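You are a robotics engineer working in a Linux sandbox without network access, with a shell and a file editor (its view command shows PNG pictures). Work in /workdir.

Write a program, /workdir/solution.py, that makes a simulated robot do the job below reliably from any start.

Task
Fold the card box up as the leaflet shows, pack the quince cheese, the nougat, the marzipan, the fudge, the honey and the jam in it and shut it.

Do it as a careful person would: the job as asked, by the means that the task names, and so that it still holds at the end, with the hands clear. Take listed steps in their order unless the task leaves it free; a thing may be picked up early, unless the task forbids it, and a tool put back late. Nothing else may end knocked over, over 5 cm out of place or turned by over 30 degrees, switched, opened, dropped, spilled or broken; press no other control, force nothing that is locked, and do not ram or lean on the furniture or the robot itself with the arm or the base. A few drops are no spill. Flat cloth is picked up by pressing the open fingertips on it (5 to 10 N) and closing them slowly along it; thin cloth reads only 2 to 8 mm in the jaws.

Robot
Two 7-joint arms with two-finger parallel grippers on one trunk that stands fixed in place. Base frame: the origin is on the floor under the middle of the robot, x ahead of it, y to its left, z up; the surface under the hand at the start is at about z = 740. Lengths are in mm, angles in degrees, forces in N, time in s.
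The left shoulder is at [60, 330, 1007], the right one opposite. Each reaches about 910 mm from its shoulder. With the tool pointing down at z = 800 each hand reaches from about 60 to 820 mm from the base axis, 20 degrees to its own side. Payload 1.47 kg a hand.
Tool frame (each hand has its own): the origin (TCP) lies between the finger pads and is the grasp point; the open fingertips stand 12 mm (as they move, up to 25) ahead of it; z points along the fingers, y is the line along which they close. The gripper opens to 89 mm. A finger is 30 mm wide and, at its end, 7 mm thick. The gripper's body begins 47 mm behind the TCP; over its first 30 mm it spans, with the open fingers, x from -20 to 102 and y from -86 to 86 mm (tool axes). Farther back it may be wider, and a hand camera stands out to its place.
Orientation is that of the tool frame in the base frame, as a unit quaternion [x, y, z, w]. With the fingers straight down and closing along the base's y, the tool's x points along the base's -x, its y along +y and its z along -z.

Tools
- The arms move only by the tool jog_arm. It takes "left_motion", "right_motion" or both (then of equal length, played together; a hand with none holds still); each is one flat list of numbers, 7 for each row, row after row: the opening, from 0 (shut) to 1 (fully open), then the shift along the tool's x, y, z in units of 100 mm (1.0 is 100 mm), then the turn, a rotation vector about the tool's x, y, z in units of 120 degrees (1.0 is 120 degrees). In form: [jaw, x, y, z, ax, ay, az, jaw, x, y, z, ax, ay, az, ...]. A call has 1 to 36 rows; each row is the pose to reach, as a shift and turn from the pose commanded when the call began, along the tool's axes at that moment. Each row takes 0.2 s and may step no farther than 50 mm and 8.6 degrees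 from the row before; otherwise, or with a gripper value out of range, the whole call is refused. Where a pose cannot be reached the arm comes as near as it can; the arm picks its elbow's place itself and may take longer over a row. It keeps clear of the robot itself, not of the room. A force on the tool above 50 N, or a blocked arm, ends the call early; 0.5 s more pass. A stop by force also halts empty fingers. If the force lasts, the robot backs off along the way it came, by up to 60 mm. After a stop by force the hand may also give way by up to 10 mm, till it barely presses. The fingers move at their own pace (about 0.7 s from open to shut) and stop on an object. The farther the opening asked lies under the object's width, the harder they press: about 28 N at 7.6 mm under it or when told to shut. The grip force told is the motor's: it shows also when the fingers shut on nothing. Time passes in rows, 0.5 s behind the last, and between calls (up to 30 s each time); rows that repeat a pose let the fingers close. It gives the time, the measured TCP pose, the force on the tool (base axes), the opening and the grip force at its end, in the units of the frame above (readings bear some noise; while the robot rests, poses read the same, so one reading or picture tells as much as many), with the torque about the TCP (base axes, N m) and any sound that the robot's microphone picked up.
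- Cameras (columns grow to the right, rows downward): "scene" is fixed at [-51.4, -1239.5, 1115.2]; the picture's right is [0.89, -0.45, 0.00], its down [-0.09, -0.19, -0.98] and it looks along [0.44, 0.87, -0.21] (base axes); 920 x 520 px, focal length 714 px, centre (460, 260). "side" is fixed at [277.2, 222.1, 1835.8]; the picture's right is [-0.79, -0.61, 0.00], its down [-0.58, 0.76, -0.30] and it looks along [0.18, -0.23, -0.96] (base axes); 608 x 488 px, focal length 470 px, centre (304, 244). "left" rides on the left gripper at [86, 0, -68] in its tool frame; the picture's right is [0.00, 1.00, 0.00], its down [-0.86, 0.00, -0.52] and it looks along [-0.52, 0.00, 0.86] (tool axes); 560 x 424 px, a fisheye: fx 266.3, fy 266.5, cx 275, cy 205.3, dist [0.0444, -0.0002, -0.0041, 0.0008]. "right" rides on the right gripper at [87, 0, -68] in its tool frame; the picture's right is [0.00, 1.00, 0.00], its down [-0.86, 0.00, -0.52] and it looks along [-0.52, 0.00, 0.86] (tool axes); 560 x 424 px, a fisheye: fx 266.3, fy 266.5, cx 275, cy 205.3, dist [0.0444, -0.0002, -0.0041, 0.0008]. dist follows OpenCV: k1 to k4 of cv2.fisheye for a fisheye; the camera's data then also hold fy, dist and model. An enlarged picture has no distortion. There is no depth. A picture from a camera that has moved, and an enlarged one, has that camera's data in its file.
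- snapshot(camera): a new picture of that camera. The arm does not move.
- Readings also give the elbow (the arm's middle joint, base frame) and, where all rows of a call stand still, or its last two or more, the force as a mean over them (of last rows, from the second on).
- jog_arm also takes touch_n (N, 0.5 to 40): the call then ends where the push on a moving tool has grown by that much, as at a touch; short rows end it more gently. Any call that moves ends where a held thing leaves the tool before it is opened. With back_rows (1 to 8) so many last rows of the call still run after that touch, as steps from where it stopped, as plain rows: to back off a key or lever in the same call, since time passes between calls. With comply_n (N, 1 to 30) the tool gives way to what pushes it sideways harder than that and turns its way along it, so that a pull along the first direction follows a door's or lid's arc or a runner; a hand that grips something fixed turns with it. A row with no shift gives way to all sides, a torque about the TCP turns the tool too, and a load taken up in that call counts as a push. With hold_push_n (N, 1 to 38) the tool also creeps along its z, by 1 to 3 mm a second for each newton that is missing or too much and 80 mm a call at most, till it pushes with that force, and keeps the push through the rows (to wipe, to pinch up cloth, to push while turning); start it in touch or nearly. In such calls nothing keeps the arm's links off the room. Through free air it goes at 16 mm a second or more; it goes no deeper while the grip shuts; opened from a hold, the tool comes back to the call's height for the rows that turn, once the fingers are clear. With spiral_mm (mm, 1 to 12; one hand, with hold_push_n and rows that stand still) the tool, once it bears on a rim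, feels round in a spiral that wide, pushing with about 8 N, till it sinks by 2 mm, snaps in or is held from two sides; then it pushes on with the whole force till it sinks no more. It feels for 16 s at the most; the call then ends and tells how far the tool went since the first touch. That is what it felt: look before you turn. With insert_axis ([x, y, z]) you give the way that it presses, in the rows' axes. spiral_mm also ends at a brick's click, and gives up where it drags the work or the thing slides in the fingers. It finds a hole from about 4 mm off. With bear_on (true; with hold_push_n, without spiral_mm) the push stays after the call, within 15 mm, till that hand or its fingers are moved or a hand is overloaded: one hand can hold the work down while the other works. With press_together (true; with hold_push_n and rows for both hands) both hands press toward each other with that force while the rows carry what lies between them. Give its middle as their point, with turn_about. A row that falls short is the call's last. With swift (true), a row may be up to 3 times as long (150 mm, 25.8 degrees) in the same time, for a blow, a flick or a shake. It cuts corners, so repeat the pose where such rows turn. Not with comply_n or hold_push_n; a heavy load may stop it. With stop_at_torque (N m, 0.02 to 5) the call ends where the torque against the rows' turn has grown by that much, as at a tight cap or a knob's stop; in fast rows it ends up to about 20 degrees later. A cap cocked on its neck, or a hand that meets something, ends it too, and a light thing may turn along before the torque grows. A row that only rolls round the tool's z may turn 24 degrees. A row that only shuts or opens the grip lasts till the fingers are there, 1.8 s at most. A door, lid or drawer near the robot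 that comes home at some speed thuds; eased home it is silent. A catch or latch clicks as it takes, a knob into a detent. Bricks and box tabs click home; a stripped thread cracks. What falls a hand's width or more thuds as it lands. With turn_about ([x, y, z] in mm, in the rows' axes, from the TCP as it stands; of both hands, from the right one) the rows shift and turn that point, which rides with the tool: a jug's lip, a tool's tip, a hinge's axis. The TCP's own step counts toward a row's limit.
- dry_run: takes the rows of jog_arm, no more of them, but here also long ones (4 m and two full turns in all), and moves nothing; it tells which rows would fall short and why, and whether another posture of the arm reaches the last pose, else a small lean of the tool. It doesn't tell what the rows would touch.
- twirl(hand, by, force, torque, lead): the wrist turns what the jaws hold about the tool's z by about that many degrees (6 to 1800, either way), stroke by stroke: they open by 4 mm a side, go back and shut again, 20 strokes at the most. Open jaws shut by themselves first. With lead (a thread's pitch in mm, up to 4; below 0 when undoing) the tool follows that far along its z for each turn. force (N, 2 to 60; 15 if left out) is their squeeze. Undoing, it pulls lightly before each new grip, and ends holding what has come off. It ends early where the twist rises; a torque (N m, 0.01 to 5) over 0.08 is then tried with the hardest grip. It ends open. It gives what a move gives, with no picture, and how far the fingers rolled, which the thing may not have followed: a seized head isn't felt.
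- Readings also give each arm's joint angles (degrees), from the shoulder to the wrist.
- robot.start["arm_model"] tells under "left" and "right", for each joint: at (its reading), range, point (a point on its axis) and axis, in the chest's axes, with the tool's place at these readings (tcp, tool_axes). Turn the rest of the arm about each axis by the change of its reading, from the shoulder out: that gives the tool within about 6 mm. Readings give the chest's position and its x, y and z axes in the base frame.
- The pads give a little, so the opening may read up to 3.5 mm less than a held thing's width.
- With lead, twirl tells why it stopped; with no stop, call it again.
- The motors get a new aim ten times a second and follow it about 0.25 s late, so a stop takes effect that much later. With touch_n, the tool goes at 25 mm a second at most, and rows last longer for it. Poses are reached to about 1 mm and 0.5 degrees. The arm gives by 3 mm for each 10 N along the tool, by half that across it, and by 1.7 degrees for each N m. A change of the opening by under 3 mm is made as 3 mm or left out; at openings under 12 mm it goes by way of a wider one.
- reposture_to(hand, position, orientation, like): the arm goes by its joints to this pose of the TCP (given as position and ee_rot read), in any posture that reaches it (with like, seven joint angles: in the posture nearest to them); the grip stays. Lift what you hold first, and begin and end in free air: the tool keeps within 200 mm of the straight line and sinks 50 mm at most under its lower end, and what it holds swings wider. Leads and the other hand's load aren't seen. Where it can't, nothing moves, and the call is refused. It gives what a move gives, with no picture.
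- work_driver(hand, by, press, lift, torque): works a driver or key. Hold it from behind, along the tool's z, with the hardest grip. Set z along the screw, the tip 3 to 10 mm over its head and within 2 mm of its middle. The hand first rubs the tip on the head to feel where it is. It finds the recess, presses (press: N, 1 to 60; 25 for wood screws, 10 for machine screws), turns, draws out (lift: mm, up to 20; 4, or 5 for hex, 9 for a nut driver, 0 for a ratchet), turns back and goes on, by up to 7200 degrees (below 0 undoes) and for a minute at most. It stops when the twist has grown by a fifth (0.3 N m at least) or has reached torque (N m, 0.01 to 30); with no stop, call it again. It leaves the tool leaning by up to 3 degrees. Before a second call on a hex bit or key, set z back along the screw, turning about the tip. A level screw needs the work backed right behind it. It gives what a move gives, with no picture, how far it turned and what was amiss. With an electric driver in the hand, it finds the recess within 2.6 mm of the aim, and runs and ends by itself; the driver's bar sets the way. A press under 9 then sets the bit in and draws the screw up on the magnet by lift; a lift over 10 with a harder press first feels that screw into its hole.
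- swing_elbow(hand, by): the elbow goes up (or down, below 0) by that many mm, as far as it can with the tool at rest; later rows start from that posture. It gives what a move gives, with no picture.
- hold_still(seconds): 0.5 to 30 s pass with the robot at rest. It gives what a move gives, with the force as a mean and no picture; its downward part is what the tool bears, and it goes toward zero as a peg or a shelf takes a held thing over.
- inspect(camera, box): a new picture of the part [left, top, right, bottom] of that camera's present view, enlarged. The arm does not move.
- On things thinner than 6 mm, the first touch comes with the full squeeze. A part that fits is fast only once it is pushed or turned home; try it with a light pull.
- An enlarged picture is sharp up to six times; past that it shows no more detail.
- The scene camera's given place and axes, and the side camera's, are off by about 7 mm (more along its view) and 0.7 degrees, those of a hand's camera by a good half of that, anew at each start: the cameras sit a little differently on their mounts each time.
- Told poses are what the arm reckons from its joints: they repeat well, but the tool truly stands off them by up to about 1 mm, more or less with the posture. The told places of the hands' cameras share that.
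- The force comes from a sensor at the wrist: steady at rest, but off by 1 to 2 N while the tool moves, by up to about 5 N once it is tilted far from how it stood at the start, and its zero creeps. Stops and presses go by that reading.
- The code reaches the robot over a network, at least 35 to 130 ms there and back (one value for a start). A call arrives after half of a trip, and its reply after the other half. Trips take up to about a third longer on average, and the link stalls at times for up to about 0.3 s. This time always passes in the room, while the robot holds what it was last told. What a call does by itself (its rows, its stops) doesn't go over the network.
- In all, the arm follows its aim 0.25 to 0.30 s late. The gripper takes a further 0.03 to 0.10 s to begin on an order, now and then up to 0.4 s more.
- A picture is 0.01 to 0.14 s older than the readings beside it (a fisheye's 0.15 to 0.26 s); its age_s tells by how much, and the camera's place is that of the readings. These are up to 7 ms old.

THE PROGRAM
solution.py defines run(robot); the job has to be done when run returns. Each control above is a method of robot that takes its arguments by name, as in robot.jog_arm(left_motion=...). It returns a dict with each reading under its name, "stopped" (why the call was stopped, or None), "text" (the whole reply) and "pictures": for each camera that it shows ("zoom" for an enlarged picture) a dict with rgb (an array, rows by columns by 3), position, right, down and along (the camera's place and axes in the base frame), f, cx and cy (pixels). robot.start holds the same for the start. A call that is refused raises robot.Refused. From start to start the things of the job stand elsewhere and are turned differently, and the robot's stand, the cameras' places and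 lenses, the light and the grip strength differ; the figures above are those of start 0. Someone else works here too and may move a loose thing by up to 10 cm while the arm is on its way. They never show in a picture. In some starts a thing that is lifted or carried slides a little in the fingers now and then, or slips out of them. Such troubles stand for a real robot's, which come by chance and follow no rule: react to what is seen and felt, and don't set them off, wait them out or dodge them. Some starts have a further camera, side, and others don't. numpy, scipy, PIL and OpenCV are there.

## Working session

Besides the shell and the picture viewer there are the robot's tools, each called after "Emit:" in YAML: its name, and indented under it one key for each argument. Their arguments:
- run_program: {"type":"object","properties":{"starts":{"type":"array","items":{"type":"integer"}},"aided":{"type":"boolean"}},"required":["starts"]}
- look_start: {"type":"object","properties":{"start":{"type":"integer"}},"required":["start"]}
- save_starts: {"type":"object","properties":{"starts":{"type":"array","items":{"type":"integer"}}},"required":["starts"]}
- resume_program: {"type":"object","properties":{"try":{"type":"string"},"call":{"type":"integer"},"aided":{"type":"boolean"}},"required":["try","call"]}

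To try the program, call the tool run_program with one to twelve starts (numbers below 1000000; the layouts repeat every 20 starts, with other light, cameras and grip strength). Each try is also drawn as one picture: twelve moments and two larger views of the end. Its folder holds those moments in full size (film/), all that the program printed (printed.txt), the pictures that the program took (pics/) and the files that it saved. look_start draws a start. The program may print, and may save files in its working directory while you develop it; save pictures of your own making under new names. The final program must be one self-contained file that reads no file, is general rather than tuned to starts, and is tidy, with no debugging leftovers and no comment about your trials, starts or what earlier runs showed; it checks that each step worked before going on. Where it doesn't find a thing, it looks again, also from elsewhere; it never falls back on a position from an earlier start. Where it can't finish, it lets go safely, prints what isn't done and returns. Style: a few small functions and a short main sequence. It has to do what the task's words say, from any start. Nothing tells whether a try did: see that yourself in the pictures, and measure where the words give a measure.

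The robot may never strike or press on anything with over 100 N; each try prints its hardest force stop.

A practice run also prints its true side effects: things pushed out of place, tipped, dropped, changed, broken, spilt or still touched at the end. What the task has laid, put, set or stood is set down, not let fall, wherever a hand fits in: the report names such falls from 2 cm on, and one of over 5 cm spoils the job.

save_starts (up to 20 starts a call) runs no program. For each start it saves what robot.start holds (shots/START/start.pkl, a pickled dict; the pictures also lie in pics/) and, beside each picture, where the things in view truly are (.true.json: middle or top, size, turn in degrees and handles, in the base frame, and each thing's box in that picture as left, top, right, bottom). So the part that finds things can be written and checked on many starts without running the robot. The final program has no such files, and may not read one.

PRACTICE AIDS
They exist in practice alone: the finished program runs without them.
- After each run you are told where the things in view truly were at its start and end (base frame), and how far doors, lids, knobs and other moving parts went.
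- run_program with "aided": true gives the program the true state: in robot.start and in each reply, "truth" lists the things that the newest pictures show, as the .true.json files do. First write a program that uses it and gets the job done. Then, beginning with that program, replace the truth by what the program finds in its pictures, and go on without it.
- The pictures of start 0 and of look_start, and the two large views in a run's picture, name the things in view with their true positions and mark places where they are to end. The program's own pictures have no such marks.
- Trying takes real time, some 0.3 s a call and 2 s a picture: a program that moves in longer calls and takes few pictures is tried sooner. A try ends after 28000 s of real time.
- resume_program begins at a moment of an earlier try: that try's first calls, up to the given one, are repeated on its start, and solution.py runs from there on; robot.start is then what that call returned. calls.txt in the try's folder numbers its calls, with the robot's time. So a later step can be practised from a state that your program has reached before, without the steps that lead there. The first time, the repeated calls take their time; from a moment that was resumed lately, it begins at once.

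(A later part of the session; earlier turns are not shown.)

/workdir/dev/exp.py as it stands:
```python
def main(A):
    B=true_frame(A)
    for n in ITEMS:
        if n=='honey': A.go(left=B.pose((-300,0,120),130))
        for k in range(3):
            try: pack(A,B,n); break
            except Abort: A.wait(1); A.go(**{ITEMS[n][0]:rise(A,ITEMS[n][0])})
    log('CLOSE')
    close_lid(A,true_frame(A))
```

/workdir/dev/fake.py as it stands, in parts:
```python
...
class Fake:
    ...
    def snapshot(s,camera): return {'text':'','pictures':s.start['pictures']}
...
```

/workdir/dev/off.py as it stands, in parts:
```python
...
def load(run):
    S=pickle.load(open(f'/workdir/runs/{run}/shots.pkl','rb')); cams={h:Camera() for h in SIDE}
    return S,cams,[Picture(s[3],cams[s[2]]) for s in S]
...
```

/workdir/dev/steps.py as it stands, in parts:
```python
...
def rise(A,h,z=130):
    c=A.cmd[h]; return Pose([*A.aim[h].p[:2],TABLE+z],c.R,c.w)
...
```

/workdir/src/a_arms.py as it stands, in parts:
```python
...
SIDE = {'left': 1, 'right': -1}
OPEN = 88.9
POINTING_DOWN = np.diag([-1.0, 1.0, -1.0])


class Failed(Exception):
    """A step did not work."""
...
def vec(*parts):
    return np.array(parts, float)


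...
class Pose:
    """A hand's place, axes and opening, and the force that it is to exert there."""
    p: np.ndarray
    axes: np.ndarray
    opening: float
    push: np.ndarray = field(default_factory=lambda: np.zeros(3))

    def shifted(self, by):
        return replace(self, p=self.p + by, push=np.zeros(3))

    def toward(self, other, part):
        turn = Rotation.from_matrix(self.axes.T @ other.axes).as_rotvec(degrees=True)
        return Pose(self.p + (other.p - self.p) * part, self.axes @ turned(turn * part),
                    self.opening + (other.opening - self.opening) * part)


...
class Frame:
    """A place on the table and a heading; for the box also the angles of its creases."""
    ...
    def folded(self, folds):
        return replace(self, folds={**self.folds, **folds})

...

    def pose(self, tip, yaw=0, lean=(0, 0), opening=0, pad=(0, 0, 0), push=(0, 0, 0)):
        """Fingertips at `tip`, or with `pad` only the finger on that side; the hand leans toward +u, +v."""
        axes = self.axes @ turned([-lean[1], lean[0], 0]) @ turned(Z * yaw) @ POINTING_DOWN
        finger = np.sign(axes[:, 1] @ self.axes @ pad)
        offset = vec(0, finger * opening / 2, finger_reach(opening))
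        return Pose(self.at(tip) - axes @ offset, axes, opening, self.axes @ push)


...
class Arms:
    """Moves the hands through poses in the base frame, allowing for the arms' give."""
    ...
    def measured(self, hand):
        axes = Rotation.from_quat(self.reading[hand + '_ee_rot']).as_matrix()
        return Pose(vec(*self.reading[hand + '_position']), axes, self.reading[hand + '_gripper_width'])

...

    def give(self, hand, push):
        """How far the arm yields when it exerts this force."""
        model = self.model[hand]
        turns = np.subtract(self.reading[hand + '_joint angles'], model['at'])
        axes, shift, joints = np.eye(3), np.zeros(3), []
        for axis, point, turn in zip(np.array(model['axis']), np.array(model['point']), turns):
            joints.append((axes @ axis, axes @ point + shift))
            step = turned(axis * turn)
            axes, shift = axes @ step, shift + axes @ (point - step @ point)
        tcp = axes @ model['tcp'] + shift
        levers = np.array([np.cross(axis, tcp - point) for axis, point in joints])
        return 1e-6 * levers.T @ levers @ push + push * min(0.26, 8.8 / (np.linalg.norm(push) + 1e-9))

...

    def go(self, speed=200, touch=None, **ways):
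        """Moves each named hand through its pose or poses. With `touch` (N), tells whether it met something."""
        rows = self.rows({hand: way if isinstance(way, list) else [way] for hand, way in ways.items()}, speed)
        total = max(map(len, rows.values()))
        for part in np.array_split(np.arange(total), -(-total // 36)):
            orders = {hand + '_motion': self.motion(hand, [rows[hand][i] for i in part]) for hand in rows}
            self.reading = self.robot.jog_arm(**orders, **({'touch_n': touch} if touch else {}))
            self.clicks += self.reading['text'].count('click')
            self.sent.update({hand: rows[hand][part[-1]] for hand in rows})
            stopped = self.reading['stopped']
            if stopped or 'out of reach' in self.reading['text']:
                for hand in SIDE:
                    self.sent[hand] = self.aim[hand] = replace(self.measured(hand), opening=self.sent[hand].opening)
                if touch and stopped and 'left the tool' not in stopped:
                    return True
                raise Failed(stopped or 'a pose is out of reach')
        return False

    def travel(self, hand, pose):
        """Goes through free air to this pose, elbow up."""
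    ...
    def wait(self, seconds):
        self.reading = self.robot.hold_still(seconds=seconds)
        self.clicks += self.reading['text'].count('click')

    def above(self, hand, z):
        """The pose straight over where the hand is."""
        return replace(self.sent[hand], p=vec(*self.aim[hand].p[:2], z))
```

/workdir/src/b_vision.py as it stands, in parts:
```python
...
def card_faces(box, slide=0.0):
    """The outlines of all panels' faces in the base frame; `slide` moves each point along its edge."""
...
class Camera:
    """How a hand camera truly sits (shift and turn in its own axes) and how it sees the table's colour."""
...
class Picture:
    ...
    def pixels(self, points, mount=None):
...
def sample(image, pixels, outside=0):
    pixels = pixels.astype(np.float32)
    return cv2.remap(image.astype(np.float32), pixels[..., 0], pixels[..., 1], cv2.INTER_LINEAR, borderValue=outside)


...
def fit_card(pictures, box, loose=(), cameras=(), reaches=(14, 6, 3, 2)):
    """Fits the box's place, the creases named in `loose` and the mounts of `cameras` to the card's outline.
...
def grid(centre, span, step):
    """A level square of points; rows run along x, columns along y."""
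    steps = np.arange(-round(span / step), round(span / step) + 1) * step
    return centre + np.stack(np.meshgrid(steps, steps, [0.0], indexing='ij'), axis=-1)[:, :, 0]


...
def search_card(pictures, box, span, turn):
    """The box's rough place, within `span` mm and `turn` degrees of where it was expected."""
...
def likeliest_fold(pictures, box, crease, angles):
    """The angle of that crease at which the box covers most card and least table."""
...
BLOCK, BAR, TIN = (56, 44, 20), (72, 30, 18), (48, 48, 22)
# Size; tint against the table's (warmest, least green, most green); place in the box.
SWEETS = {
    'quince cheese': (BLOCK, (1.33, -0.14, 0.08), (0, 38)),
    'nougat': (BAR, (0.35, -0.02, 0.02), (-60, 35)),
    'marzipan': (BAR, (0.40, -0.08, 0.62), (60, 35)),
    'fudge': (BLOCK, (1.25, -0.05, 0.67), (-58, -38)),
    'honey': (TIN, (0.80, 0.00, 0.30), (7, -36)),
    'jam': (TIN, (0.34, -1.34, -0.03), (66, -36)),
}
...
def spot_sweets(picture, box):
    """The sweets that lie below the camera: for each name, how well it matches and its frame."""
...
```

```bash
cd /workdir; cat src/harness.py; cat src/exp.py; cat dev/mk; cat dev/off.py; cat tmp/t5.py; cat dev/fake.py; cat dev/kin.py; wc src/model.py; cat dev/rep dev/last
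```

```text
# ---- dev harness
import sys, json, pickle, traceback
np.set_printoptions(precision=1, suppress=True, linewidth=220)
LOG=open('log.txt','w'); FULL=open('full.txt','w'); TRUTH={}; NOW={}; N=[0]; SHOTS=[]
def log(*a): print(*a,file=LOG,flush=True)
def fm(v,d=0): return '('+','.join(f'{x:.{d}f}' for x in v)+')'
SHORT={'left side':'Ls','right side':'Rs','left front ear':'Lfe','right front ear':'Rfe','left back ear':'Lbe','right back ear':'Rbe','front wall':'fw','wall top':'wt','inner wall':'iw','back wall':'bw','lid':'lid','lid flap':'flap','left lid wing':'Lw','right lid wing':'Rw'}
def note(r):
    if r.get('truth'):
        NOW.clear(); NOW.update({t['name']:t for t in r['truth']}); TRUTH.update(NOW)
class Spy:
    def __init__(s,robot):
        s.r=robot; s.Refused=robot.Refused; s.start=dict(robot.start); s.start.setdefault('arm_model',MODEL); note(s.start)
    def __getattr__(s,name):
        def f(**k):
            N[0]+=1
            try: r=getattr(s.r,name)(**k)
            except s.Refused as e: log('REFUSED',name,str(e)[:200]); raise
            note(r); print(f'#{N[0]}',name,r['text'],file=FULL,flush=True)
            if name=='snapshot': SHOTS.append((N[0],where(),k['camera'],r['pictures'][k['camera']],dict(TRUTH)))
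            return r
        return f
def where():
    st=[f for f in traceback.extract_stack() if f.name not in ('where','f','go','travel','wait','wrapped','state','snapshot','run','_run','<module>') and f.filename==where.__code__.co_filename]
    return f'{st[-1].name}:{st[-1].lineno}' if st else '?'
LAST={}
def state(A,tag=''):
    b=TRUTH.get('card box',{}); r=A.reading; a=[]
    for n,t in sorted(NOW.items()):
        if 'now' in t and abs(t['now']-LAST.get(n,0))>1.5: a.append(f"{SHORT.get(n[9:],n)}={t['now']:.0f}"); LAST[n]=t['now']
    e=''
    for h in SIDE:
        d=A.measured(h).p-A.aim[h].p; F=A.force(h); D=np.linalg.norm(A.measured(h).p-A.sent[h].p); q=r[h+'_joint angles']
        lim=[f'j{i+1}={q[i]:.0f}' for i,(lo,hi) in enumerate(A.model[h]['range']) if min(q[i]-lo,hi-q[i])<6]
        e+=f' {h[0].upper()}:'+(f'e{fm(d)}' if np.linalg.norm(d)>1.5 else '')+(f'F{fm(F)}' if np.linalg.norm(F)>1.5 else '')+f"w{r[h+'_gripper_width']:.0f}"+(f' D{D:.0f}' if D>24 else '')+''.join(' '+x for x in lim)
    snd=[l for l in r['text'].split('\n') if 'heard' in l or 'out of reach' in l]
    log(f"#{N[0]} t{r['time_s']:.0f} {where()}{tag} | {fm(b.get('centre',[0])[:2])}y{b.get('yaw',0):.0f}{' TILT%d'%b['tilt'] if b.get('tilt') else ''} {' '.join(a)} |{e}",(r['stopped'] or '')[:70],*[x[:170] for x in snd])
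def spy_on(name):
    old=getattr(Arms,name)
    def wrapped(self,*a,**k):
        try: return old(self,*a,**k)
        finally:
            if not(name=='wait' and a[0]<=.5): state(self,{'go':'','travel':' T','wait':' W'}[name])
    setattr(Arms,name,wrapped)
for _n in ('go','travel','wait'): spy_on(_n)
def zoom(A,name,P,w=400,cam='scene'):
    R=A.robot; sc=R.start.get('pictures',{}).get(cam) or R.snapshot(camera=cam)['pictures'][cam]
    d=np.array(P)-sc['position']; c=np.array([sc['cx'],sc['cy']])+sc['f']*np.array([d@sc['right'],d@sc['down']])/(d@sc['along']); h=w*sc['f']/np.linalg.norm(d)/2
    H,W=sc['rgb'].shape[:2]; a=W/H
    r=R.inspect(camera=cam,box=[max(0,c[0]-h),max(0,c[1]-h/a),min(W,c[0]+h),min(H,c[1]+h/a)])
    cv2.imwrite(f'z_{N[0]:03d}_{name}.png',r['pictures']['zoom']['rgb'][:,:,::-1])
def true_box(folds={}):
    b=TRUTH['card box']; return Frame(vec(*b['centre'][:2],740),b['yaw'],dict(folds))
_run=globals().get('run')
def run(robot):
    try: (globals().get('experiment') or _run)(Spy(robot))
    except Exception: log('EXC',traceback.format_exc()[-900:])
    finally: pickle.dump([s for s in SHOTS if s[2] in SIDE],open('shots.pkl','wb'))

def experiment(robot):
    A=Arms(robot); T=Frame(vec(0,0,740))
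    for h,e in SIDE.items(): A.travel(h,T.pose((330,e*430,310),e*30))
    A.go(left=replace(A.sent['left'],opening=0),right=replace(A.sent['right'],opening=0))
    for h,e in SIDE.items():
        A.snapshot(h)
        for x,y,z,yaw in ((330,130,310,-10),(480,120,280,90),(470,150,280,180),(470,250,280,270),(440,40,110,270),(440,0,110,90)):
            A.travel(h,T.pose((x,e*y,z),e*yaw)); A.snapshot(h)
        A.travel(h,T.pose((330,e*430,310),e*30))
#!/bin/bash
# mk [exp|dev|final]
cd /workdir; case ${1:-dev} in exp) cat src/[a-e]_*.py src/model.py src/harness.py src/exp.py;; dev) cat src/[a-e]_*.py src/model.py src/harness.py;; final) cat src/[a-e]_*.py;; esac > solution.py; python3 -m py_compile solution.py
import sys,pickle,glob,os,time
os.chdir('/workdir/tmp')
exec(''.join(open(f).read() for f in sorted(glob.glob('/workdir/src/[a-e]_*.py'))))
np.set_printoptions(precision=1,suppress=True,linewidth=220)
def load(run):
    S=pickle.load(open(f'/workdir/runs/{run}/shots.pkl','rb')); cams={h:Camera() for h in SIDE}
    return S,cams,[Picture(s[3],cams[s[2]]) for s in S]
def tbox(T):
    b=T['card box']; yaw=b['yaw']
    return Frame(vec(*b['centre'][:2],740),yaw)
def draw(p,box,reach=3):
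    im=cv2.resize(p.data['rgb'][:,:,::-1],None,fx=1,fy=1).copy(); f,sp,n,_=card_edges(p,box,reach)
    for q in p.pixels(np.vstack(card_faces(box)[1::2])): 
        if abs(q).max()<2000: cv2.circle(im,tuple(q.round().astype(int)),0,(0,0,255))
    for q in sp: cv2.circle(im,tuple(q.round().astype(int)),1,(0,255,0),-1)
    return im
def sheet(ims,n=4,k=1):
    ims=list(ims); ims+=[ims[0]*0]*(-len(ims)%n); cv2.imwrite('m.png',cv2.resize(np.vstack([np.hstack(ims[i:i+n]) for i in range(0,len(ims),n)]),None,fx=k,fy=k,interpolation=cv2.INTER_AREA))
exec(open('/workdir/dev/off.py').read())
import json,collections
D=collections.defaultdict(list)
def data():
    for run in ('058_start1','058_start9','058_start18','058_start2'):
        S,cams,P=load(run); yield run,P,cams,S[-1][4]
    for s in range(20):
        st=pickle.load(open(f'/workdir/shots/{s}/start.pkl','rb')); T={}
        for f in glob.glob(f'/workdir/shots/{s}/pics/*.true.json'):
            for t in json.load(open(f))['things']: T[t['name']]=t
        cams={h:Camera() for h in SIDE}; yield s,[Picture(st['pictures'][h],cams[h]) for h in SIDE],cams,T
for run,P,cams,T in data():
    t0=time.time(); G=search_card(P,Frame(vec(470,-50,740),10),240,56); F,q=fit_card(P,G,cameras=list(cams.values())); B=tbox(T); t1=time.time(); out=[]; names=set()
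    for p in P:
        for n,(sc,f) in spot_sweets(p,F).items():
            if n not in T: continue
            d=(f.origin-T[n]['centre'])[:2]; dy=0 if SWEETS[n][0]==TIN else (f.yaw-T[n]['yaw']-90*(SWEETS[n][0]==BAR)+90)%180-90
            if np.hypot(*d)>8 or abs(dy)>8: out.append(f'{n}:{sc:.2f}{d}{dy:.0f}')
            else: names.add(n); D[n].append([sc,np.hypot(*d) if isinstance(run,str) else np.nan,abs(dy)])
    print(run,(G.origin-B.origin)[:2],round(G.yaw-B.yaw),(F.origin-B.origin)[:2],f'{q:.2f} {t1-t0:.1f}s {time.time()-t1:.1f}s',len(names),*out)
np.set_printoptions(precision=2)
for n,v in D.items(): print(n,len(v),*np.nanpercentile(v,[0,50,100],axis=0).T)
"""Offline echo robot: reports hand-hand clearance of solution.py."""
import sys,pickle,json,glob,os,numpy as np
from scipy.spatial import cKDTree
from scipy.spatial.transform import Rotation as Rot
os.chdir('/workdir/tmp'); sys.path.insert(0,'/workdir')
import solution as S
def box(x,y,z,d=7):
    g=np.stack(np.meshgrid(*[np.linspace(a,b,int((b-a)/d)+2) for a,b in (x,y,z)],indexing='ij'),-1)
    m=np.ones(g.shape[:3],bool); m[1:-1,1:-1,1:-1]=False; return g[m]
def shape(w):
    t=S.tipz(w); P={'finger':box((-15,15),(-w/2-14,w/2+14),(t-50,t)),'link':box((-20,20),(-max(55,w/2+42),max(55,w/2+42)),(-77,-35)),'cam':box((62,104),(-22,22),(-95,-52)),'camarm':box((30,75),(-15,15),(-140,-85)),
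     'body':box((-37,37),(-55,55),(-165,-60)),'block':box((-58,-35),(-25,25),(-145,-95)),'wrist':box((-42,42),(-42,42),(-290,-165))}
    return np.vstack(list(P.values())),sum(([k]*len(v) for k,v in P.items()),[])
class Fake:
    def __init__(s,n):
        s.start=pickle.load(open(f'/workdir/shots/{n}/start.pkl','rb')); T={}
        for f in glob.glob(f'/workdir/shots/{n}/pics/*.true.json'):
            for t in json.load(open(f))['things']: T[t['name']]=t
        s.start['truth']=list(T.values()); s.r=dict(s.start); s.r['text']=''; s.sh={}
    def check(s,rows,tag):
        best=(1e9,)
        for a,b in zip(rows['left'],rows['right']):
            if np.linalg.norm(a.p-b.p)>330: continue
            (pa,na),(pb,nb)=[s.sh.get(round(q.w/10)) or s.sh.setdefault(round(q.w/10),shape(min(88,q.w))) for q in (a,b)]
            d,i=cKDTree(pa@a.R.T+a.p).query(pb@b.R.T+b.p,distance_upper_bound=60); k=d.argmin()
            if d[k]<60: best=min(best,(d[k],na[i[k]],nb[k]))
        if best[0]<35: print(f'{tag}: clearance {best[0]:.0f} L.{best[1]} R.{best[2]}')
    def jog_arm(s,**k):
        for h in S.HANDS:
            m=k.get(h+'_motion')
            if m is None: continue
            m=np.array(m).reshape(-1,7); R=Rot.from_quat(s.r[h+'_ee_rot']); assert len(m)<=36
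            s.r[h+'_position']=list(s.r[h+'_position']+R.apply(m[-1,1:4]*100)); s.r[h+'_ee_rot']=list((R*Rot.from_rotvec(m[-1,4:]*120,degrees=True)).as_quat()); s.r[h+'_gripper_width']=m[-1,0]*88.9
        s.r['time_s']+=len(list(k.values())[0])/7*.2+.6
        return dict(s.r)
    def reposture_to(s,hand,position,orientation,like): s.r[hand+'_position']=position; s.r[hand+'_ee_rot']=orientation; return dict(s.r)
    def hold_still(s,seconds): s.r['time_s']+=seconds; return dict(s.r)
    def inspect(s,**k): return {'text':'','pictures':{'zoom':s.start['pictures']['left']}}
    def snapshot(s,camera): return {'text':'','pictures':s.start['pictures']}
F=Fake(int(sys.argv[1]) if len(sys.argv)>1 else 11); S.Arms.give=lambda s,h: (lambda F:0*F); S.run(F); print('time',F.r['time_s'])
import numpy as np
from scipy.spatial.transform import Rotation as Rot
def fk(m,q):
    R=np.eye(3); t=np.zeros(3); ax=[]; pt=[]
    for a,p,d in zip(np.array(m['axis']),np.array(m['point']),np.array(q)-m['at']):
        ax.append(R@a); pt.append(R@p+t)
        S=Rot.from_rotvec(a/np.linalg.norm(a)*d,degrees=True).as_matrix()
        t=t+R@(p-S@p); R=R@S
    tcp=R@m['tcp']+t
    return tcp,R@np.array(m['tool_axes']).T,np.array(ax),np.array(pt)
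   1  180 1461 src/model.py
#!/bin/bash
cd /workdir; d=$(dev/last); grep -v -E '^#[0-9]+ t[0-9]+ (park|to hold|to edge|) \|[^Fp]*$' $d/log.txt | cut -c1-${1:-190}; ls $d/z_* >/dev/null 2>&1 && python3 dev/mont.py - 'z_*' ${2:-600}
#!/bin/bash
ls -dt /workdir/runs/* | head -1
```

View /workdir/start0/pics/000_scene.png

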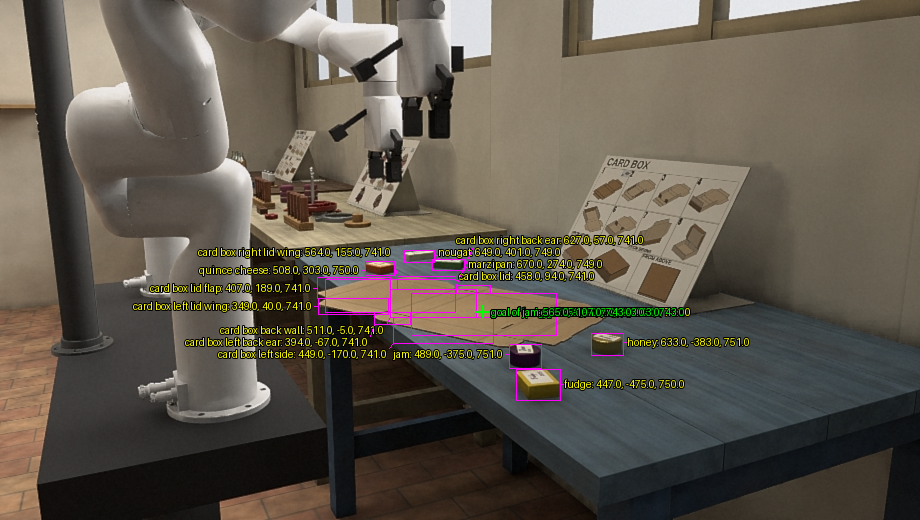

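View /workdir/start0/pics/000_side.png

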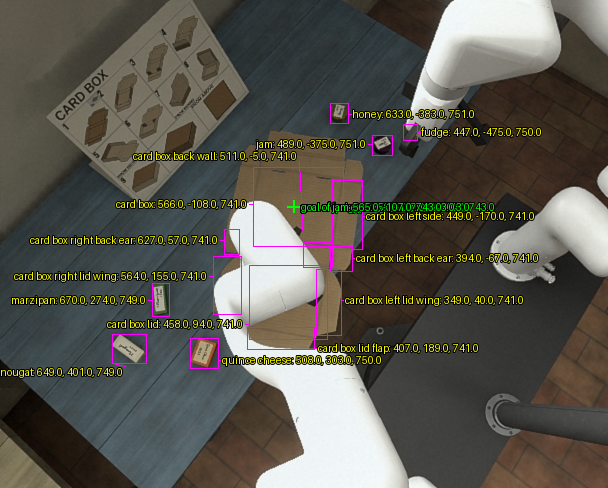

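View /workdir/tmp/plan.png

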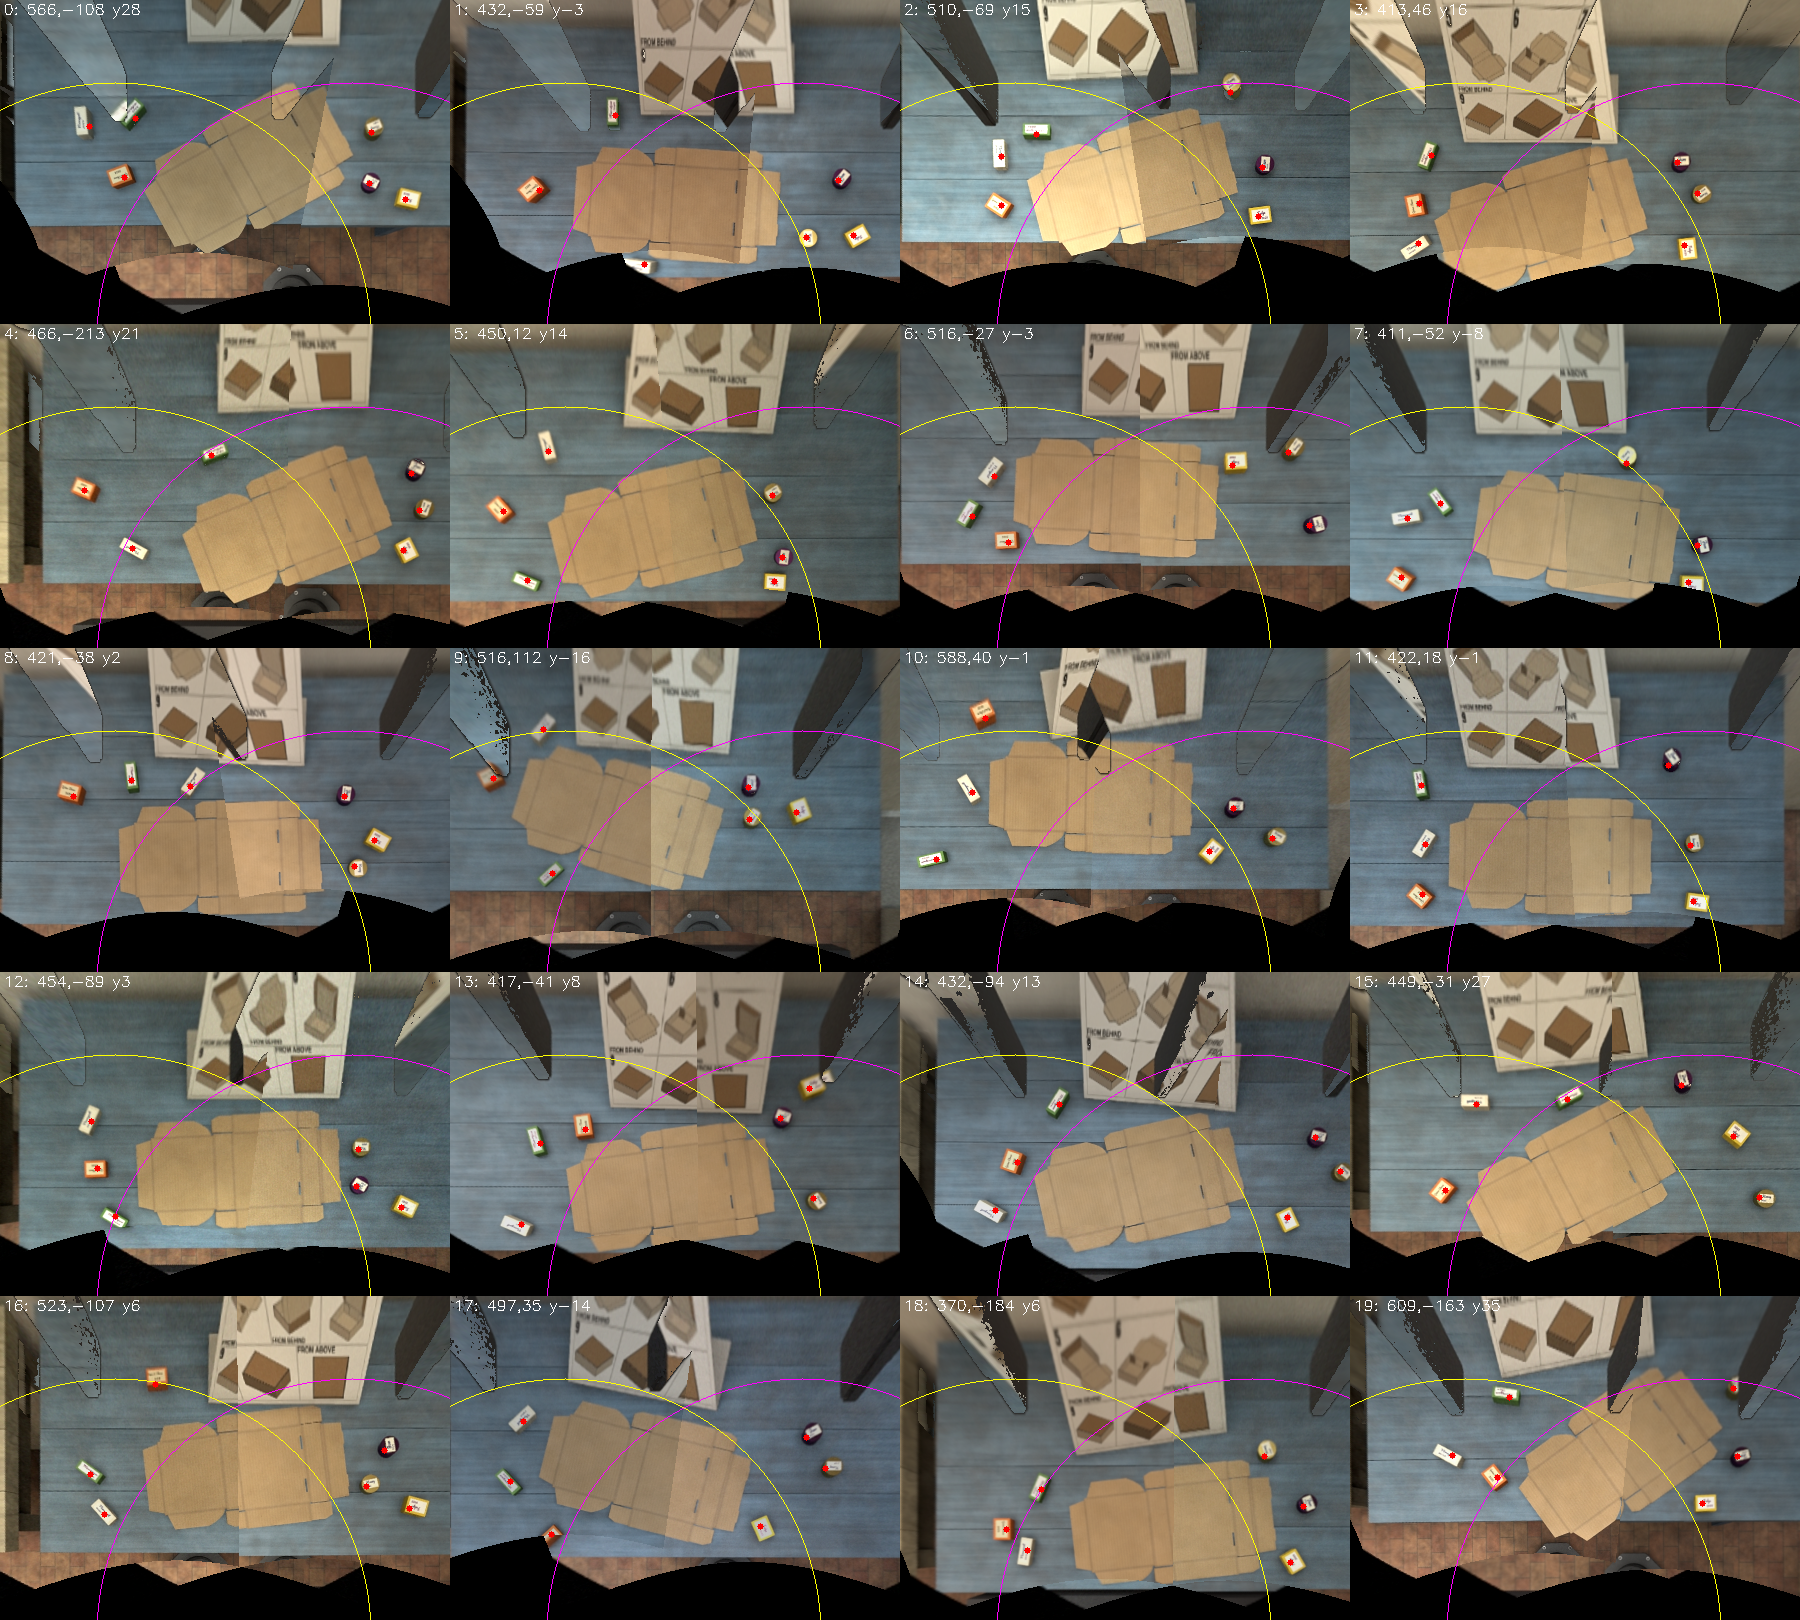

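```bash
cd /workdir; cat > tmp/lay.py <<'E'
import json,glob,numpy as np,pickle
for s in range(20):
    T={}
    for f in glob.glob(f'/workdir/shots/{s}/pics/*.true.json'):
        for t in json.load(open(f))['things']: T[t['name']]=t
    b=T['card box']
    print(s,'box',np.round(b['centre'][:2]).astype(int),round(b['yaw']),' '.join(f"{n[:3]}({T[n]['centre'][0]:.0f},{T[n]['centre'][1]:.0f},{T[n]['yaw']:.0f})" for n in ('quince cheese','nougat','marzipan','fudge','honey','jam') if n in T))
print([k for k in T if not k.startswith('card')])
for n in ('quince cheese','nougat','marzipan','fudge','honey','jam','card box'): print(T[n])
E
python3 tmp/lay.py; ls runs | tail -12
```

```text
0 box [ 566 -108] 28 qui(508,303,110) nou(649,401,-86) mar(670,274,-132) fud(447,-475,77) hon(633,-383,114) jam(489,-375,64)
1 box [432 -59] -3 qui(472,401,131) nou(265,110,-8) mar(678,191,-89) fud(345,-472,120) hon(339,-341,-175) jam(498,-430,-40)
2 box [510 -69] 15 qui(429,369,-123) nou(565,368,92) mar(627,270,-1) fud(400,-345,-82) hon(742,-269,-52) jam(534,-356,-4)
3 box [413  46] 16 qui(435,457,11) nou(324,459,-148) mar(567,424,69) fud(319,-278,-174) hon(462,-315,126) jam(548,-261,-87)
4 box [ 466 -213] 21 qui(538,416,67) nou(376,282,-29) mar(634,63,-160) fud(372,-470,27) hon(481,-515,162) jam(586,-492,-115)
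5 box [450  12] 14 qui(478,502,-139) nou(647,376,-75) mar(287,434,157) fud(286,-250,86) hon(523,-245,121) jam(352,-273,-8)
6 box [516 -27] -3 qui(394,348,93) nou(577,388,53) mar(466,450,59) fud(608,-274,93) hon(642,-428,145) jam(441,-488,16)
7 box [411 -52] -8 qui(295,506,-124) nou(461,490,-170) mar(502,400,-53) fud(283,-290,90) hon(613,-118,-36) jam(386,-316,-168)
8 box [421 -38] 2 qui(587,447,-105) nou(616,122,-125) mar(631,286,97) fud(466,-391,60) hon(392,-335,-176) jam(588,-306,172)
9 box [516 112] -16 qui(638,530,-63) nou(773,389,51) mar(375,366,43) fud(544,-312,-159) hon(524,-183,148) jam(613,-179,-178)
10 box [588  40] -1 qui(803,413,116) nou(600,450,-59) mar(413,550,13) fud(434,-211,-40) hon(472,-385,-117) jam(553,-275,88)
11 box [422  18] -1 qui(314,449,50) nou(455,439,58) mar(617,451,-80) fud(296,-303,82) hon(452,-295,9) jam(675,-236,-145)
12 box [454 -89] 3 qui(453,378,92) nou(586,395,-114) mar(321,329,149) fud(345,-466,64) hon(506,-345,87) jam(404,-340,59)
13 box [417 -41] 8 qui(563,275,8) nou(300,452,-23) mar(524,400,-74) fud(677,-348,-68) hon(372,-359,-144) jam(594,-268,70)
14 box [432 -94] 13 qui(470,324,-19) nou(338,384,-29) mar(631,206,59) fud(317,-425,26) hon(446,-573,-129) jam(541,-505,76)
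15 box [449 -31] 27 qui(394,385,-39) nou(633,298,-1) mar(645,45,27) fud(544,-414,51) hon(373,-487,-94) jam(686,-271,-165)
16 box [ 523 -107] 6 qui(755,218,-86) nou(393,361,132) mar(504,400,144) fud(411,-488,74) hon(470,-367,-79) jam(570,-417,9)
17 box [497  35] -14 qui(337,368,-48) nou(651,445,43) mar(486,482,-48) fud(359,-212,-156) hon(520,-393,90) jam(608,-340,-62)
18 box [ 370 -184] 6 qui(352,354,-180) nou(293,295,-99) mar(463,258,67) fud(259,-434,31) hon(555,-362,21) jam(414,-471,-158)
19 box [ 609 -163] 35 qui(497,241,-143) nou(557,365,151) mar(719,207,-9) fud(425,-330,-88) hon(744,-416,-162) jam(553,-427,103)
['quince cheese', 'nougat', 'marzipan', 'fudge', 'honey', 'jam']
{'name': 'quince cheese', 'centre': [497.0, 241.0, 750.0], 'size': [56.0, 44.0, 20.0], 'yaw': -143.0, 'tilt': 0, 'foot_top_z': [740.0, 760.0], 'box': [342, 135, 390, 186]}
{'name': 'nougat', 'centre': [557.0, 365.0, 749.0], 'size': [30.0, 72.0, 18.0], 'yaw': 151.0, 'tilt': 0, 'foot_top_z': [740.0, 758.0], 'box': [409, 179, 451, 216]}
{'name': 'marzipan', 'centre': [719.0, 207.0, 749.0], 'size': [30.0, 72.0, 18.0], 'yaw': -9.0, 'tilt': 0, 'foot_top_z': [740.0, 758.0], 'box': [308, 264, 350, 285]}
{'name': 'fudge', 'centre': [425.0, -330.0, 750.0], 'size': [56.0, 44.0, 20.0], 'yaw': -88.0, 'tilt': 0, 'foot_top_z': [740.0, 760.0], 'box': [3, 120, 39, 156]}
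{'name': 'honey', 'centre': [744.0, -416.0, 751.0], 'size': [48.0, 48.0, 22.0], 'yaw': -162.0, 'tilt': 0, 'foot_top_z': [740.0, 762.0], 'box': [43, 260, 65, 283]}
{'name': 'jam', 'centre': [553.0, -427.0, 751.0], 'size': [48.0, 48.0, 22.0], 'yaw': 103.0, 'tilt': 0, 'foot_top_z': [740.0, 762.0], 'box': [4, 191, 25, 215]}
{'name': 'card box', 'centre': [609.0, -163.0, 741.0], 'size': [213.0, 183.0, 3.0], 'yaw': 35.0, 'tilt': 0, 'foot_top_z': [740.0, 743.0], 'box': [62, 144, 198, 285]}
050_start11
051_start11
052_start11
053_start11
054_start11
055_start11
056_start11
057_start11
058_start1
058_start18
058_start2
058_start9
```

```bash
cd /workdir; grep -h -E "grip|lift|carry|set|release" runs/057_start11/log.txt | cut -c1-170 | head -12; grep -h -i -E "left the tool|blocked|heard" runs/0[45]*/full.txt | cut -c1-260 | sed 's/#[0-9]* //' | sort | uniq -c | sort -rn | head -12; grep -A28 -m1 "reposture_to" runs/058_start1/full.txt | cut -c1-200 | head -30; grep -h "gripper_force" runs/057_start11/full.txt | awk '{print $2}' | sort -n | uniq -c | awk '$2>3' | tr '\n' ' '
```

```text
#3 t378 grip | (409,60)y-90 iw=92 Lfe=90 Ls=90 Rbe=90 Rfe=90 Rw=66 Rs=90 wt=87 | L:w44 R:w0 
#4 t380 lift | (409,60)y-90 iw=92 Lfe=90 Ls=90 Rbe=90 Rfe=90 Rw=66 Rs=90 wt=87 | L:F(0,0,-1)w44 R:w0 
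#7 t390 carry | (409,60)y-90 bw=38 fw=89 iw=92 Lbe=89 Ls=90 Rbe=90 Rs=90 wt=87 | L:w44 R:w0 
#8 t391 set | (409,60)y-90 bw=38 fw=89 iw=92 Lbe=89 Ls=90 Rbe=90 Rs=90 wt=87 | L:w44 R:w0 
#9 t394 release | (409,60)y-90 Lbe=89 Lfe=90 Lw=65 Ls=90 Rbe=90 Rfe=90 Rw=66 Rs=90 | L:w53 R:w0 
#12 t400 grip | (409,60)y-90 Lbe=89 Lw=65 Ls=90 Rbe=90 Rfe=90 Rw=66 Rs=90 wt=87 | L:w30 R:w0 
#13 t401 lift | (409,60)y-90 Lbe=89 Lw=65 Ls=90 Rbe=90 Rfe=90 Rw=66 Rs=90 wt=87 | L:F(-0,1,-2)w30 R:w0 
#15 t408 carry | (409,60)y-90 bw=38 fw=89 iw=92 Lbe=89 Lfe=90 Ls=90 Rbe=90 wt=87 | L:w30 R:w0 
#16 t409 set | (409,60)y-90 bw=38 fw=89 iw=92 Lbe=89 Lfe=90 Ls=90 Rbe=90 wt=87 | L:w30 R:w0 
#17 t412 release | (409,60)y-90 Lbe=89 Lfe=90 Lw=65 Ls=90 Rbe=90 Rfe=90 Rw=66 Rs=90 | L:w38 R:w0 
#20 t419 grip | (409,60)y-90 fw=89 iw=92 Lw=65 Rbe=90 Rfe=90 Rw=66 Rs=90 wt=87 | L:w30 R:w0 
#21 t420 lift | (409,60)y-90 fw=89 iw=92 Lw=65 Rbe=90 Rfe=90 Rw=66 Rs=90 wt=87 | L:w30 R:w0 
      1 stopped in row 7 (right hand): the held thing left the tool; the commanded pose is now the measured one
      1 stopped in row 6 (right hand): the arm was blocked (hand on something outside); the commanded pose is now the measured one
      1 stopped in row 2 (right hand): the held thing left the tool; the commanded pose is now the measured one
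      1 stopped in row 13 (left hand): the held thing left the tool; the commanded pose is now the measured one
      1 heard: click, click
#1 reposture_to time_s: 1.6
left_position: [329.6, 430.7, 1074.1]
left_ee_rot: [-0.259, 0.966, -0.001, 0.004]
left_ft_force: [0.4, 0.2, -0.1]
left_wrist_torque: [-0.03, 0.07, 0.0]
left_gripper_width: 88.8
left_gripper_force: 0.0
left_joint angles: [15.3, -42.5, -23.7, 131.7, -15.8, 88.0, -152.2]
left_elbow: [-91.0, 393.1, 1256.0]
right_position: [416.5, -333.4, 1015.2]
right_ee_rot: [0.0, 1.0, 0.003, 0.001]
right_ft_force: [-0.2, 0.1, -0.2]
right_wrist_torque: [-0.02, -0.03, 0.0]
right_gripper_width: 88.8
right_gripper_force: 0.1
right_joint angles: [-59.8, -37.4, 46.3, 130.5, 27.0, 78.7, 154.3]
right_elbow: [17.8, -181.9, 1262.0]
chest position: [-0.1, 0.0, 1007.0]
chest axes: [[1.0, 0.0003, 0.0], [-0.0003, 1.0, 0.0], [0.0, 0.0, 1.0]]
#2 reposture_to time_s: 8.4
left_position: [330.1, 429.8, 1074.1]
left_ee_rot: [-0.259, 0.966, 0.002, 0.001]
left_ft_force: [0.1, 0.1, -0.1]
left_wrist_torque: [-0.01, 0.02, 0.0]
left_gripper_width: 88.8
left_gripper_force: 0.0
left_joint angles: [15.3, -42.1, -23.6, 131.4, -15.7, 88.3, -152.1]
left_elbow: [-89.0, 393.0, 1257.0]
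right_position: [330.1, -429.8, 1074.2]
      1 3.3       1 7.4       1 7.7       1 7.8       2 8.1       2 8.6       2 8.7       1 9.0       1 16.3       2 16.4       1 16.6       1 17.0       1 17.2       1 17.9       1 18.0       1 18.1       3 18.2       1 18.4       2 18.5       2 18.7       2 18.8       1 18.9       1 19.1       1 21.0       3 21.2       1 21.3       1 21.4       3 21.5       5 21.6       7 21.7       2 21.8       3 21.9       2 22.0       4 22.2       2 22.5       4 22.6       7 22.7       3 22.8       1 22.9       2 23.0       3 23.1       1 23.2 
```

```bash
cd /workdir; cut -c1-200 runs/057_start11/log.txt | tail -22; cut -c1-150 runs/058_start1/log.txt | head -20
```

```text
#44 t468 down | (409,60)y-90 iw=92 Lbe=89 Lfe=90 Lw=65 Ls=90 Rfe=90 Rs=90 wt=87 | L:w0 R:w68 
#45 t469 grip | (409,60)y-90 iw=92 Lbe=89 Lfe=90 Lw=65 Ls=90 Rfe=90 Rs=90 wt=87 | L:w0 R:w43 
#46 t470 lift | (409,60)y-90 iw=92 Lbe=89 Lfe=90 Lw=65 Ls=90 Rfe=90 Rs=90 wt=87 | L:w0 R:w43 
#47 t471 wait | (409,60)y-90 iw=92 Lbe=89 Lfe=90 Lw=65 Ls=90 Rfe=90 Rs=90 wt=87 | L:w0 R:w43 
#48 t476 carry | (409,60)y-90 fw=89 iw=92 Lbe=89 Lfe=90 Ls=90 Rfe=90 Rs=90 wt=87 | L:w0 R:w43 
#49 t477 set | (409,60)y-90 fw=89 iw=92 Lbe=89 Lfe=90 Ls=90 Rfe=90 Rs=90 wt=87 | L:w0 R:e(0,1,5)F(-1,-2,8)w43 
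#50 t480 release | (409,60)y-90 Lbe=89 Lfe=90 Lw=65 Ls=90 Rbe=90 Rfe=90 Rw=66 Rs=90 | L:w0 R:w52 
CLOSE
#51 t481 posture (1,3,0,122,0,55,-119) | (409,60)y-90 Lbe=89 Lw=65 Ls=90 Rbe=90 Rfe=90 Rw=66 Rs=90 wt=87 | L:w0 R:w52 
#52 t483 posture (16,6,-0,118,-0,55,-104) | (409,60)y-90 Lbe=89 Lw=65 Ls=90 lid=6 flap=97 Rbe=90 Rw=66 Rs=90 | L:w0 R:w52 
#53 t486 beside | (409,60)y-90 bw=38 Lbe=89 Lw=65 lid=6 flap=97 Rbe=90 Rw=66 | L:w54 R:w55 
[-14.5, 52.5, 10.5, 68.9, 39.4, 89.2, -139.8] [-4.1, 50.8, 11.4, 72.8, 44.3, 79.9, -134.8]
#54 t487 squeeze | (409,60)y-90 bw=38 Lbe=89 Lw=65 lid=6 flap=97 Rbe=90 Rw=66 | L:w54 R:w55 
#55 t490 62 | (413,60)y-90 TILT4 bw=62 Lbe=89 Lw=100 lid=8 flap=97 Rbe=90 Rw=101 | L:e(0,2,0)F(0,4,-1)w41 R:e(0,-2,-0)F(0,-3,-1)w41 
#56 t492 87 | (412,59)y-90 Lbe=89 Lw=99 Ls=90 lid=19 flap=97 Rbe=90 Rw=103 Rs=90 | L:e(0,2,2)F(1,4,1)w36 R:e(0,-1,2)F(-0,-3,1)w35 
#59 t496 l48 | (413,59)y-90 Lbe=93 Lw=100 Ls=90 lid=58 flap=97 Rbe=92 Rw=103 Rs=90 | L:e(1,2,2)F(-0,6,3)w37 R:e(-0,-1,1)F(0,-4,3)w38 
#61 t498 l72 | (414,58)y-90 Lbe=90 Lw=97 Ls=91 lid=73 Rbe=90 Rfe=90 Rw=108 Rs=91 | L:F(0,3,2)w43 R:F(-0,-2,1)w43 
#63 t500 let go | (415,59)y-90 Lbe=90 Lfe=90 Lw=89 Ls=91 lid=73 Rfe=90 Rw=89 Rs=90 | L:w67 R:w67 
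#64 t501 l80 | (414,59)y-90 Lbe=90 Lfe=90 Lw=89 Ls=91 lid=77 Rfe=90 Rw=88 Rs=90 | L:F(-0,1,2)w71 R:F(1,-0,2)w71 
#66 t502 l90 | (410,58)y-89 Lfe=90 Lw=88 Ls=91 lid=89 flap=97 Rfe=90 Rw=88 Rs=90 | L:w73 R:F(1,0,1)w73 
#68 t504 off | (410,58)y-89 Lbe=90 Lfe=90 Lw=88 Ls=91 Rbe=90 Rfe=90 Rw=88 Rs=90 | L:w73 R:w76 
#69 t508 wait | (410,58)y-89 Lbe=90 Lfe=90 Lw=88 Ls=91 Rbe=90 Rfe=90 Rw=88 Rs=90 | L:w73 R:w76 
#1 t2 experiment:260 T | (432,-59)y-3  | L:w89 R:w89 
#2 t8 experiment:260 T | (432,-59)y-3  | L:w89 R:w89 
#3 t10 experiment:261 | (432,-59)y-3  | L:w0 R:w0 
#6 t13 experiment:265 T | (432,-59)y-3  | L:w0 R:w0 
#9 t18 experiment:265 T | (432,-59)y-3  | L:w0 R:w0 
#12 t21 experiment:265 T | (432,-59)y-3  | L:w0 R:w0 
#15 t24 experiment:265 T | (432,-59)y-3  | L:w0 R:w0 
#18 t28 experiment:265 T | (432,-59)y-3  | L:w0 R:w0 
#21 t34 experiment:265 T | (432,-59)y-3  | L:w0 R:w0 
#24 t38 experiment:266 T | (432,-59)y-3  | L:w0 R:w0 
#27 t40 experiment:265 T | (432,-59)y-3  | L:w0 R:w0 
#30 t44 experiment:265 T | (432,-59)y-3  | L:w0 R:w0 
#33 t48 experiment:265 T | (432,-59)y-3  | L:w0 R:w0 
#36 t51 experiment:265 T | (432,-59)y-3  | L:w0 R:w0 
#39 t54 experiment:265 T | (432,-59)y-3  | L:w0 R:w0 
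#42 t59 experiment:265 T | (432,-59)y-3  | L:w0 R:w0 
#45 t63 experiment:266 T | (432,-59)y-3  | L:w0 R:w0 
```

```bash
cd /workdir; python3 - <<'E'
s=open('src/a_arms.py').read()
s=s.replace("def go(self, speed=200, touch=None, **ways):","def go(self, ways, speed=200, touch=None):")
s=s.replace("""    def give(self, hand, push):""","""    def holds(self, hand):
        return self.reading[hand + '_gripper_force'] > 8 and self.reading[hand + '_gripper_width'] > 1.5

    def give(self, hand, push):""")
s=s.replace("""    def above(self, hand, z):
        \"\"\"The pose straight over where the hand is.\"\"\"
        return replace(self.sent[hand], p=vec(*self.aim[hand].p[:2], z))
""","""    def rise(self, hand, z):
        \"\"\"Stops pushing, lets go of what the hand holds and goes straight up.\"\"\"
        pose = self.aim[hand].shifted(0)
        way = [pose]
        if self.holds(hand):
            pose = replace(pose, opening=min(OPEN, self.measured(hand).opening + 14))
            way += [pose] * 4
        self.go({hand: way + [pose.shifted(Z * max(1, z - pose.p[2]))]})
""")
s=s.replace("OPEN = 88.9\n","OPEN = 88.9\nNO_PUSH = np.zeros(3)\n")
s=s.replace("push: np.ndarray = field(default_factory=lambda: np.zeros(3))","push: np.ndarray = field(default_factory=NO_PUSH.copy)")
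s=s.replace("return replace(self, p=self.p + by, push=np.zeros(3))","return replace(self, p=self.p + by, push=NO_PUSH)")
s=s.replace("push=(0, 0, 0)):","push=NO_PUSH):")
open('src/a_arms.py','w').write(s)
s=open('src/b_vision.py').read()
s=s.replace("""# Size; tint against the table's (warmest, least green, most green); place in the box.
""","""# Size; tint against the table's (warmest, least green, most green); place (u, v) and heading in the box.
""")
for a,b in (("(0, 38))","(56, 44, 90))"),("(-60, 35))","(-62, 38, 90))"),("(60, 35))","(-8, 38, 90))"),("(-58, -38))","(-62, -38, 90))"),("(7, -36))","(3, -38, 90))"),("(66, -36))","(61, -38, 0))")): 
    assert a in s; s=s.replace(a,b)
open('src/b_vision.py','w').write(s)
E
cat > src/c_bench.py <<'E'


# ---------------------------------------------------------------- the bench

MAP_STEP = 6
# Fingertip place (x, y toward the hand's own side, z) and yaw of each hand's views of the table.
SURVEY = [(330, 430, 310, 40), (330, 130, 310, -10), (480, 120, 280, 90), (470, 150, 280, 180),
          (440, 40, 110, 270), (470, 250, 280, 270)]


class Bench:
    """The arms, and what their cameras have seen of the table, the box and the sweets."""

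    def __init__(self, robot):
        self.arms = Arms(robot)
        self.cameras = {hand: Camera() for hand in SIDE}
        self.box = Frame(vec(470, -20, 740))
        self.sweets = {}
        self.map = grid(self.box.origin, 750, MAP_STEP)
        self.room = None
        self.near, self.far = None, None

    @property
    def level(self):
        return self.box.origin[2]

    def picture(self, hand):
        self.arms.wait(0.5)
        return Picture(self.arms.robot.snapshot(camera=hand)['pictures'][hand], self.cameras[hand])

    def views(self, places):
        """Each hand's pictures from these places."""
        pictures = []
        self.withdraw()
        for hand, side in SIDE.items():
            for x, y, z, yaw in places:
                self.arms.travel(hand, Frame(Z * self.level).pose((x, side * y, z), side * yaw))
                pictures.append(self.picture(hand))
            self.rest(hand)
        return pictures

    def rest(self, hand, aside=250, z=250):
        """Takes the hand up and out to its own side, shut, with its camera on the box."""
        self.arms.rise(hand, self.level + 150)
        pose = Frame(vec(min(self.box.origin[0], 500), 0, self.level)).pose((0, SIDE[hand] * aside, z), SIDE[hand] * 270)
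        if np.linalg.norm(pose.p - self.arms.aim[hand].p) > 2:
            self.arms.travel(hand, pose)
            self.arms.go({hand: [pose] * 2})

    def withdraw(self, *place):
        """Rests both hands; the one that holds the card down goes last."""
        for hand in sorted(SIDE, key=lambda hand: -self.arms.aim[hand].push[2]):
            self.rest(hand, *place)

    def note_sweets(self, pictures):
        """Keeps the best sighting of each sweet in these pictures; returns the names seen."""
        best = {}
        for picture in pictures:
            for name, (score, frame) in spot_sweets(picture, self.box).items():
                if score > best.get(name, 0):
                    best[name], self.sweets[name] = score, frame
        return set(best)

    def survey(self):
        """Finds the blank, the sweets and the free table, and learns how the cameras sit."""
        for shift in (0, 40, -40):
            pictures = self.views([(x + shift, y + shift / 2, z, yaw) for x, y, z, yaw in SURVEY])
            rough = search_card(pictures[:2] + pictures[len(SURVEY):][:2], self.box, 260, 64)
            self.box, share = fit_card(pictures, rough, cameras=list(self.cameras.values()))
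            if share > 0.6 and self.note_sweets(pictures) == set(SWEETS):
                return self.map_table(pictures)
        raise Failed('the blank and the six sweets were not all found')

    def map_table(self, pictures):
        """Works out each place's distance from the table's edges and the leaflet, and how deep the table is."""
        top = sum(sample(picture.table, picture.pixels(self.map)) > 0.5 for picture in pictures) > 0
        top = cv2.morphologyEx(top.astype(np.uint8), cv2.MORPH_OPEN, np.ones((3, 3)))
        outline = cv2.convexHull(max(cv2.findContours(top, cv2.RETR_EXTERNAL, cv2.CHAIN_APPROX_SIMPLE)[0], key=cv2.contourArea))
        loose = nearness(self.map, np.vstack(card_faces(self.box)[::2])) < 20
        loose |= over_card(self.map, self.box)
        loose |= nearness(self.map, [sweet.origin for sweet in self.sweets.values()]) < 55
        top = (top | loose) & cv2.fillConvexPoly(np.zeros_like(top), outline, 1)
        self.room = MAP_STEP * (cv2.distanceTransform(top, cv2.DIST_L2, 5) - cv2.distanceTransform(1 - top, cv2.DIST_L2, 5))
        free = top[:, abs(self.map[0, :, 1] - 60) < 260].mean(axis=1) > 0.97
        self.near, self.far = self.map[free, 0, 0].min(), self.map[free, 0, 0].max()

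    def room_at(self, points):
        return sample(self.room, (np.atleast_2d(points) - self.map[0, 0])[None, :, 1::-1] / MAP_STEP, -99)[0]

    def look(self, *creases):
        """Rests the hands and measures where the box is and how far these creases are folded."""
        for place in ((250, 250), (200, 330), (330, 300)):
            self.withdraw(*place)
            pictures = [self.picture(hand) for hand in SIDE]
            box = search_card(pictures, self.box, 130, 24)
            for crease in creases:
                box = box.folded({crease: likeliest_fold(pictures, box, crease, range(0, 121, 5))})
            box, share = fit_card(pictures, box, loose=[crease for crease in box.folds if crease not in self.locked])
            if share > 0.45:
                self.box = box
                return
        raise Failed('the box was not found')
E
```

```text
(no output)
```

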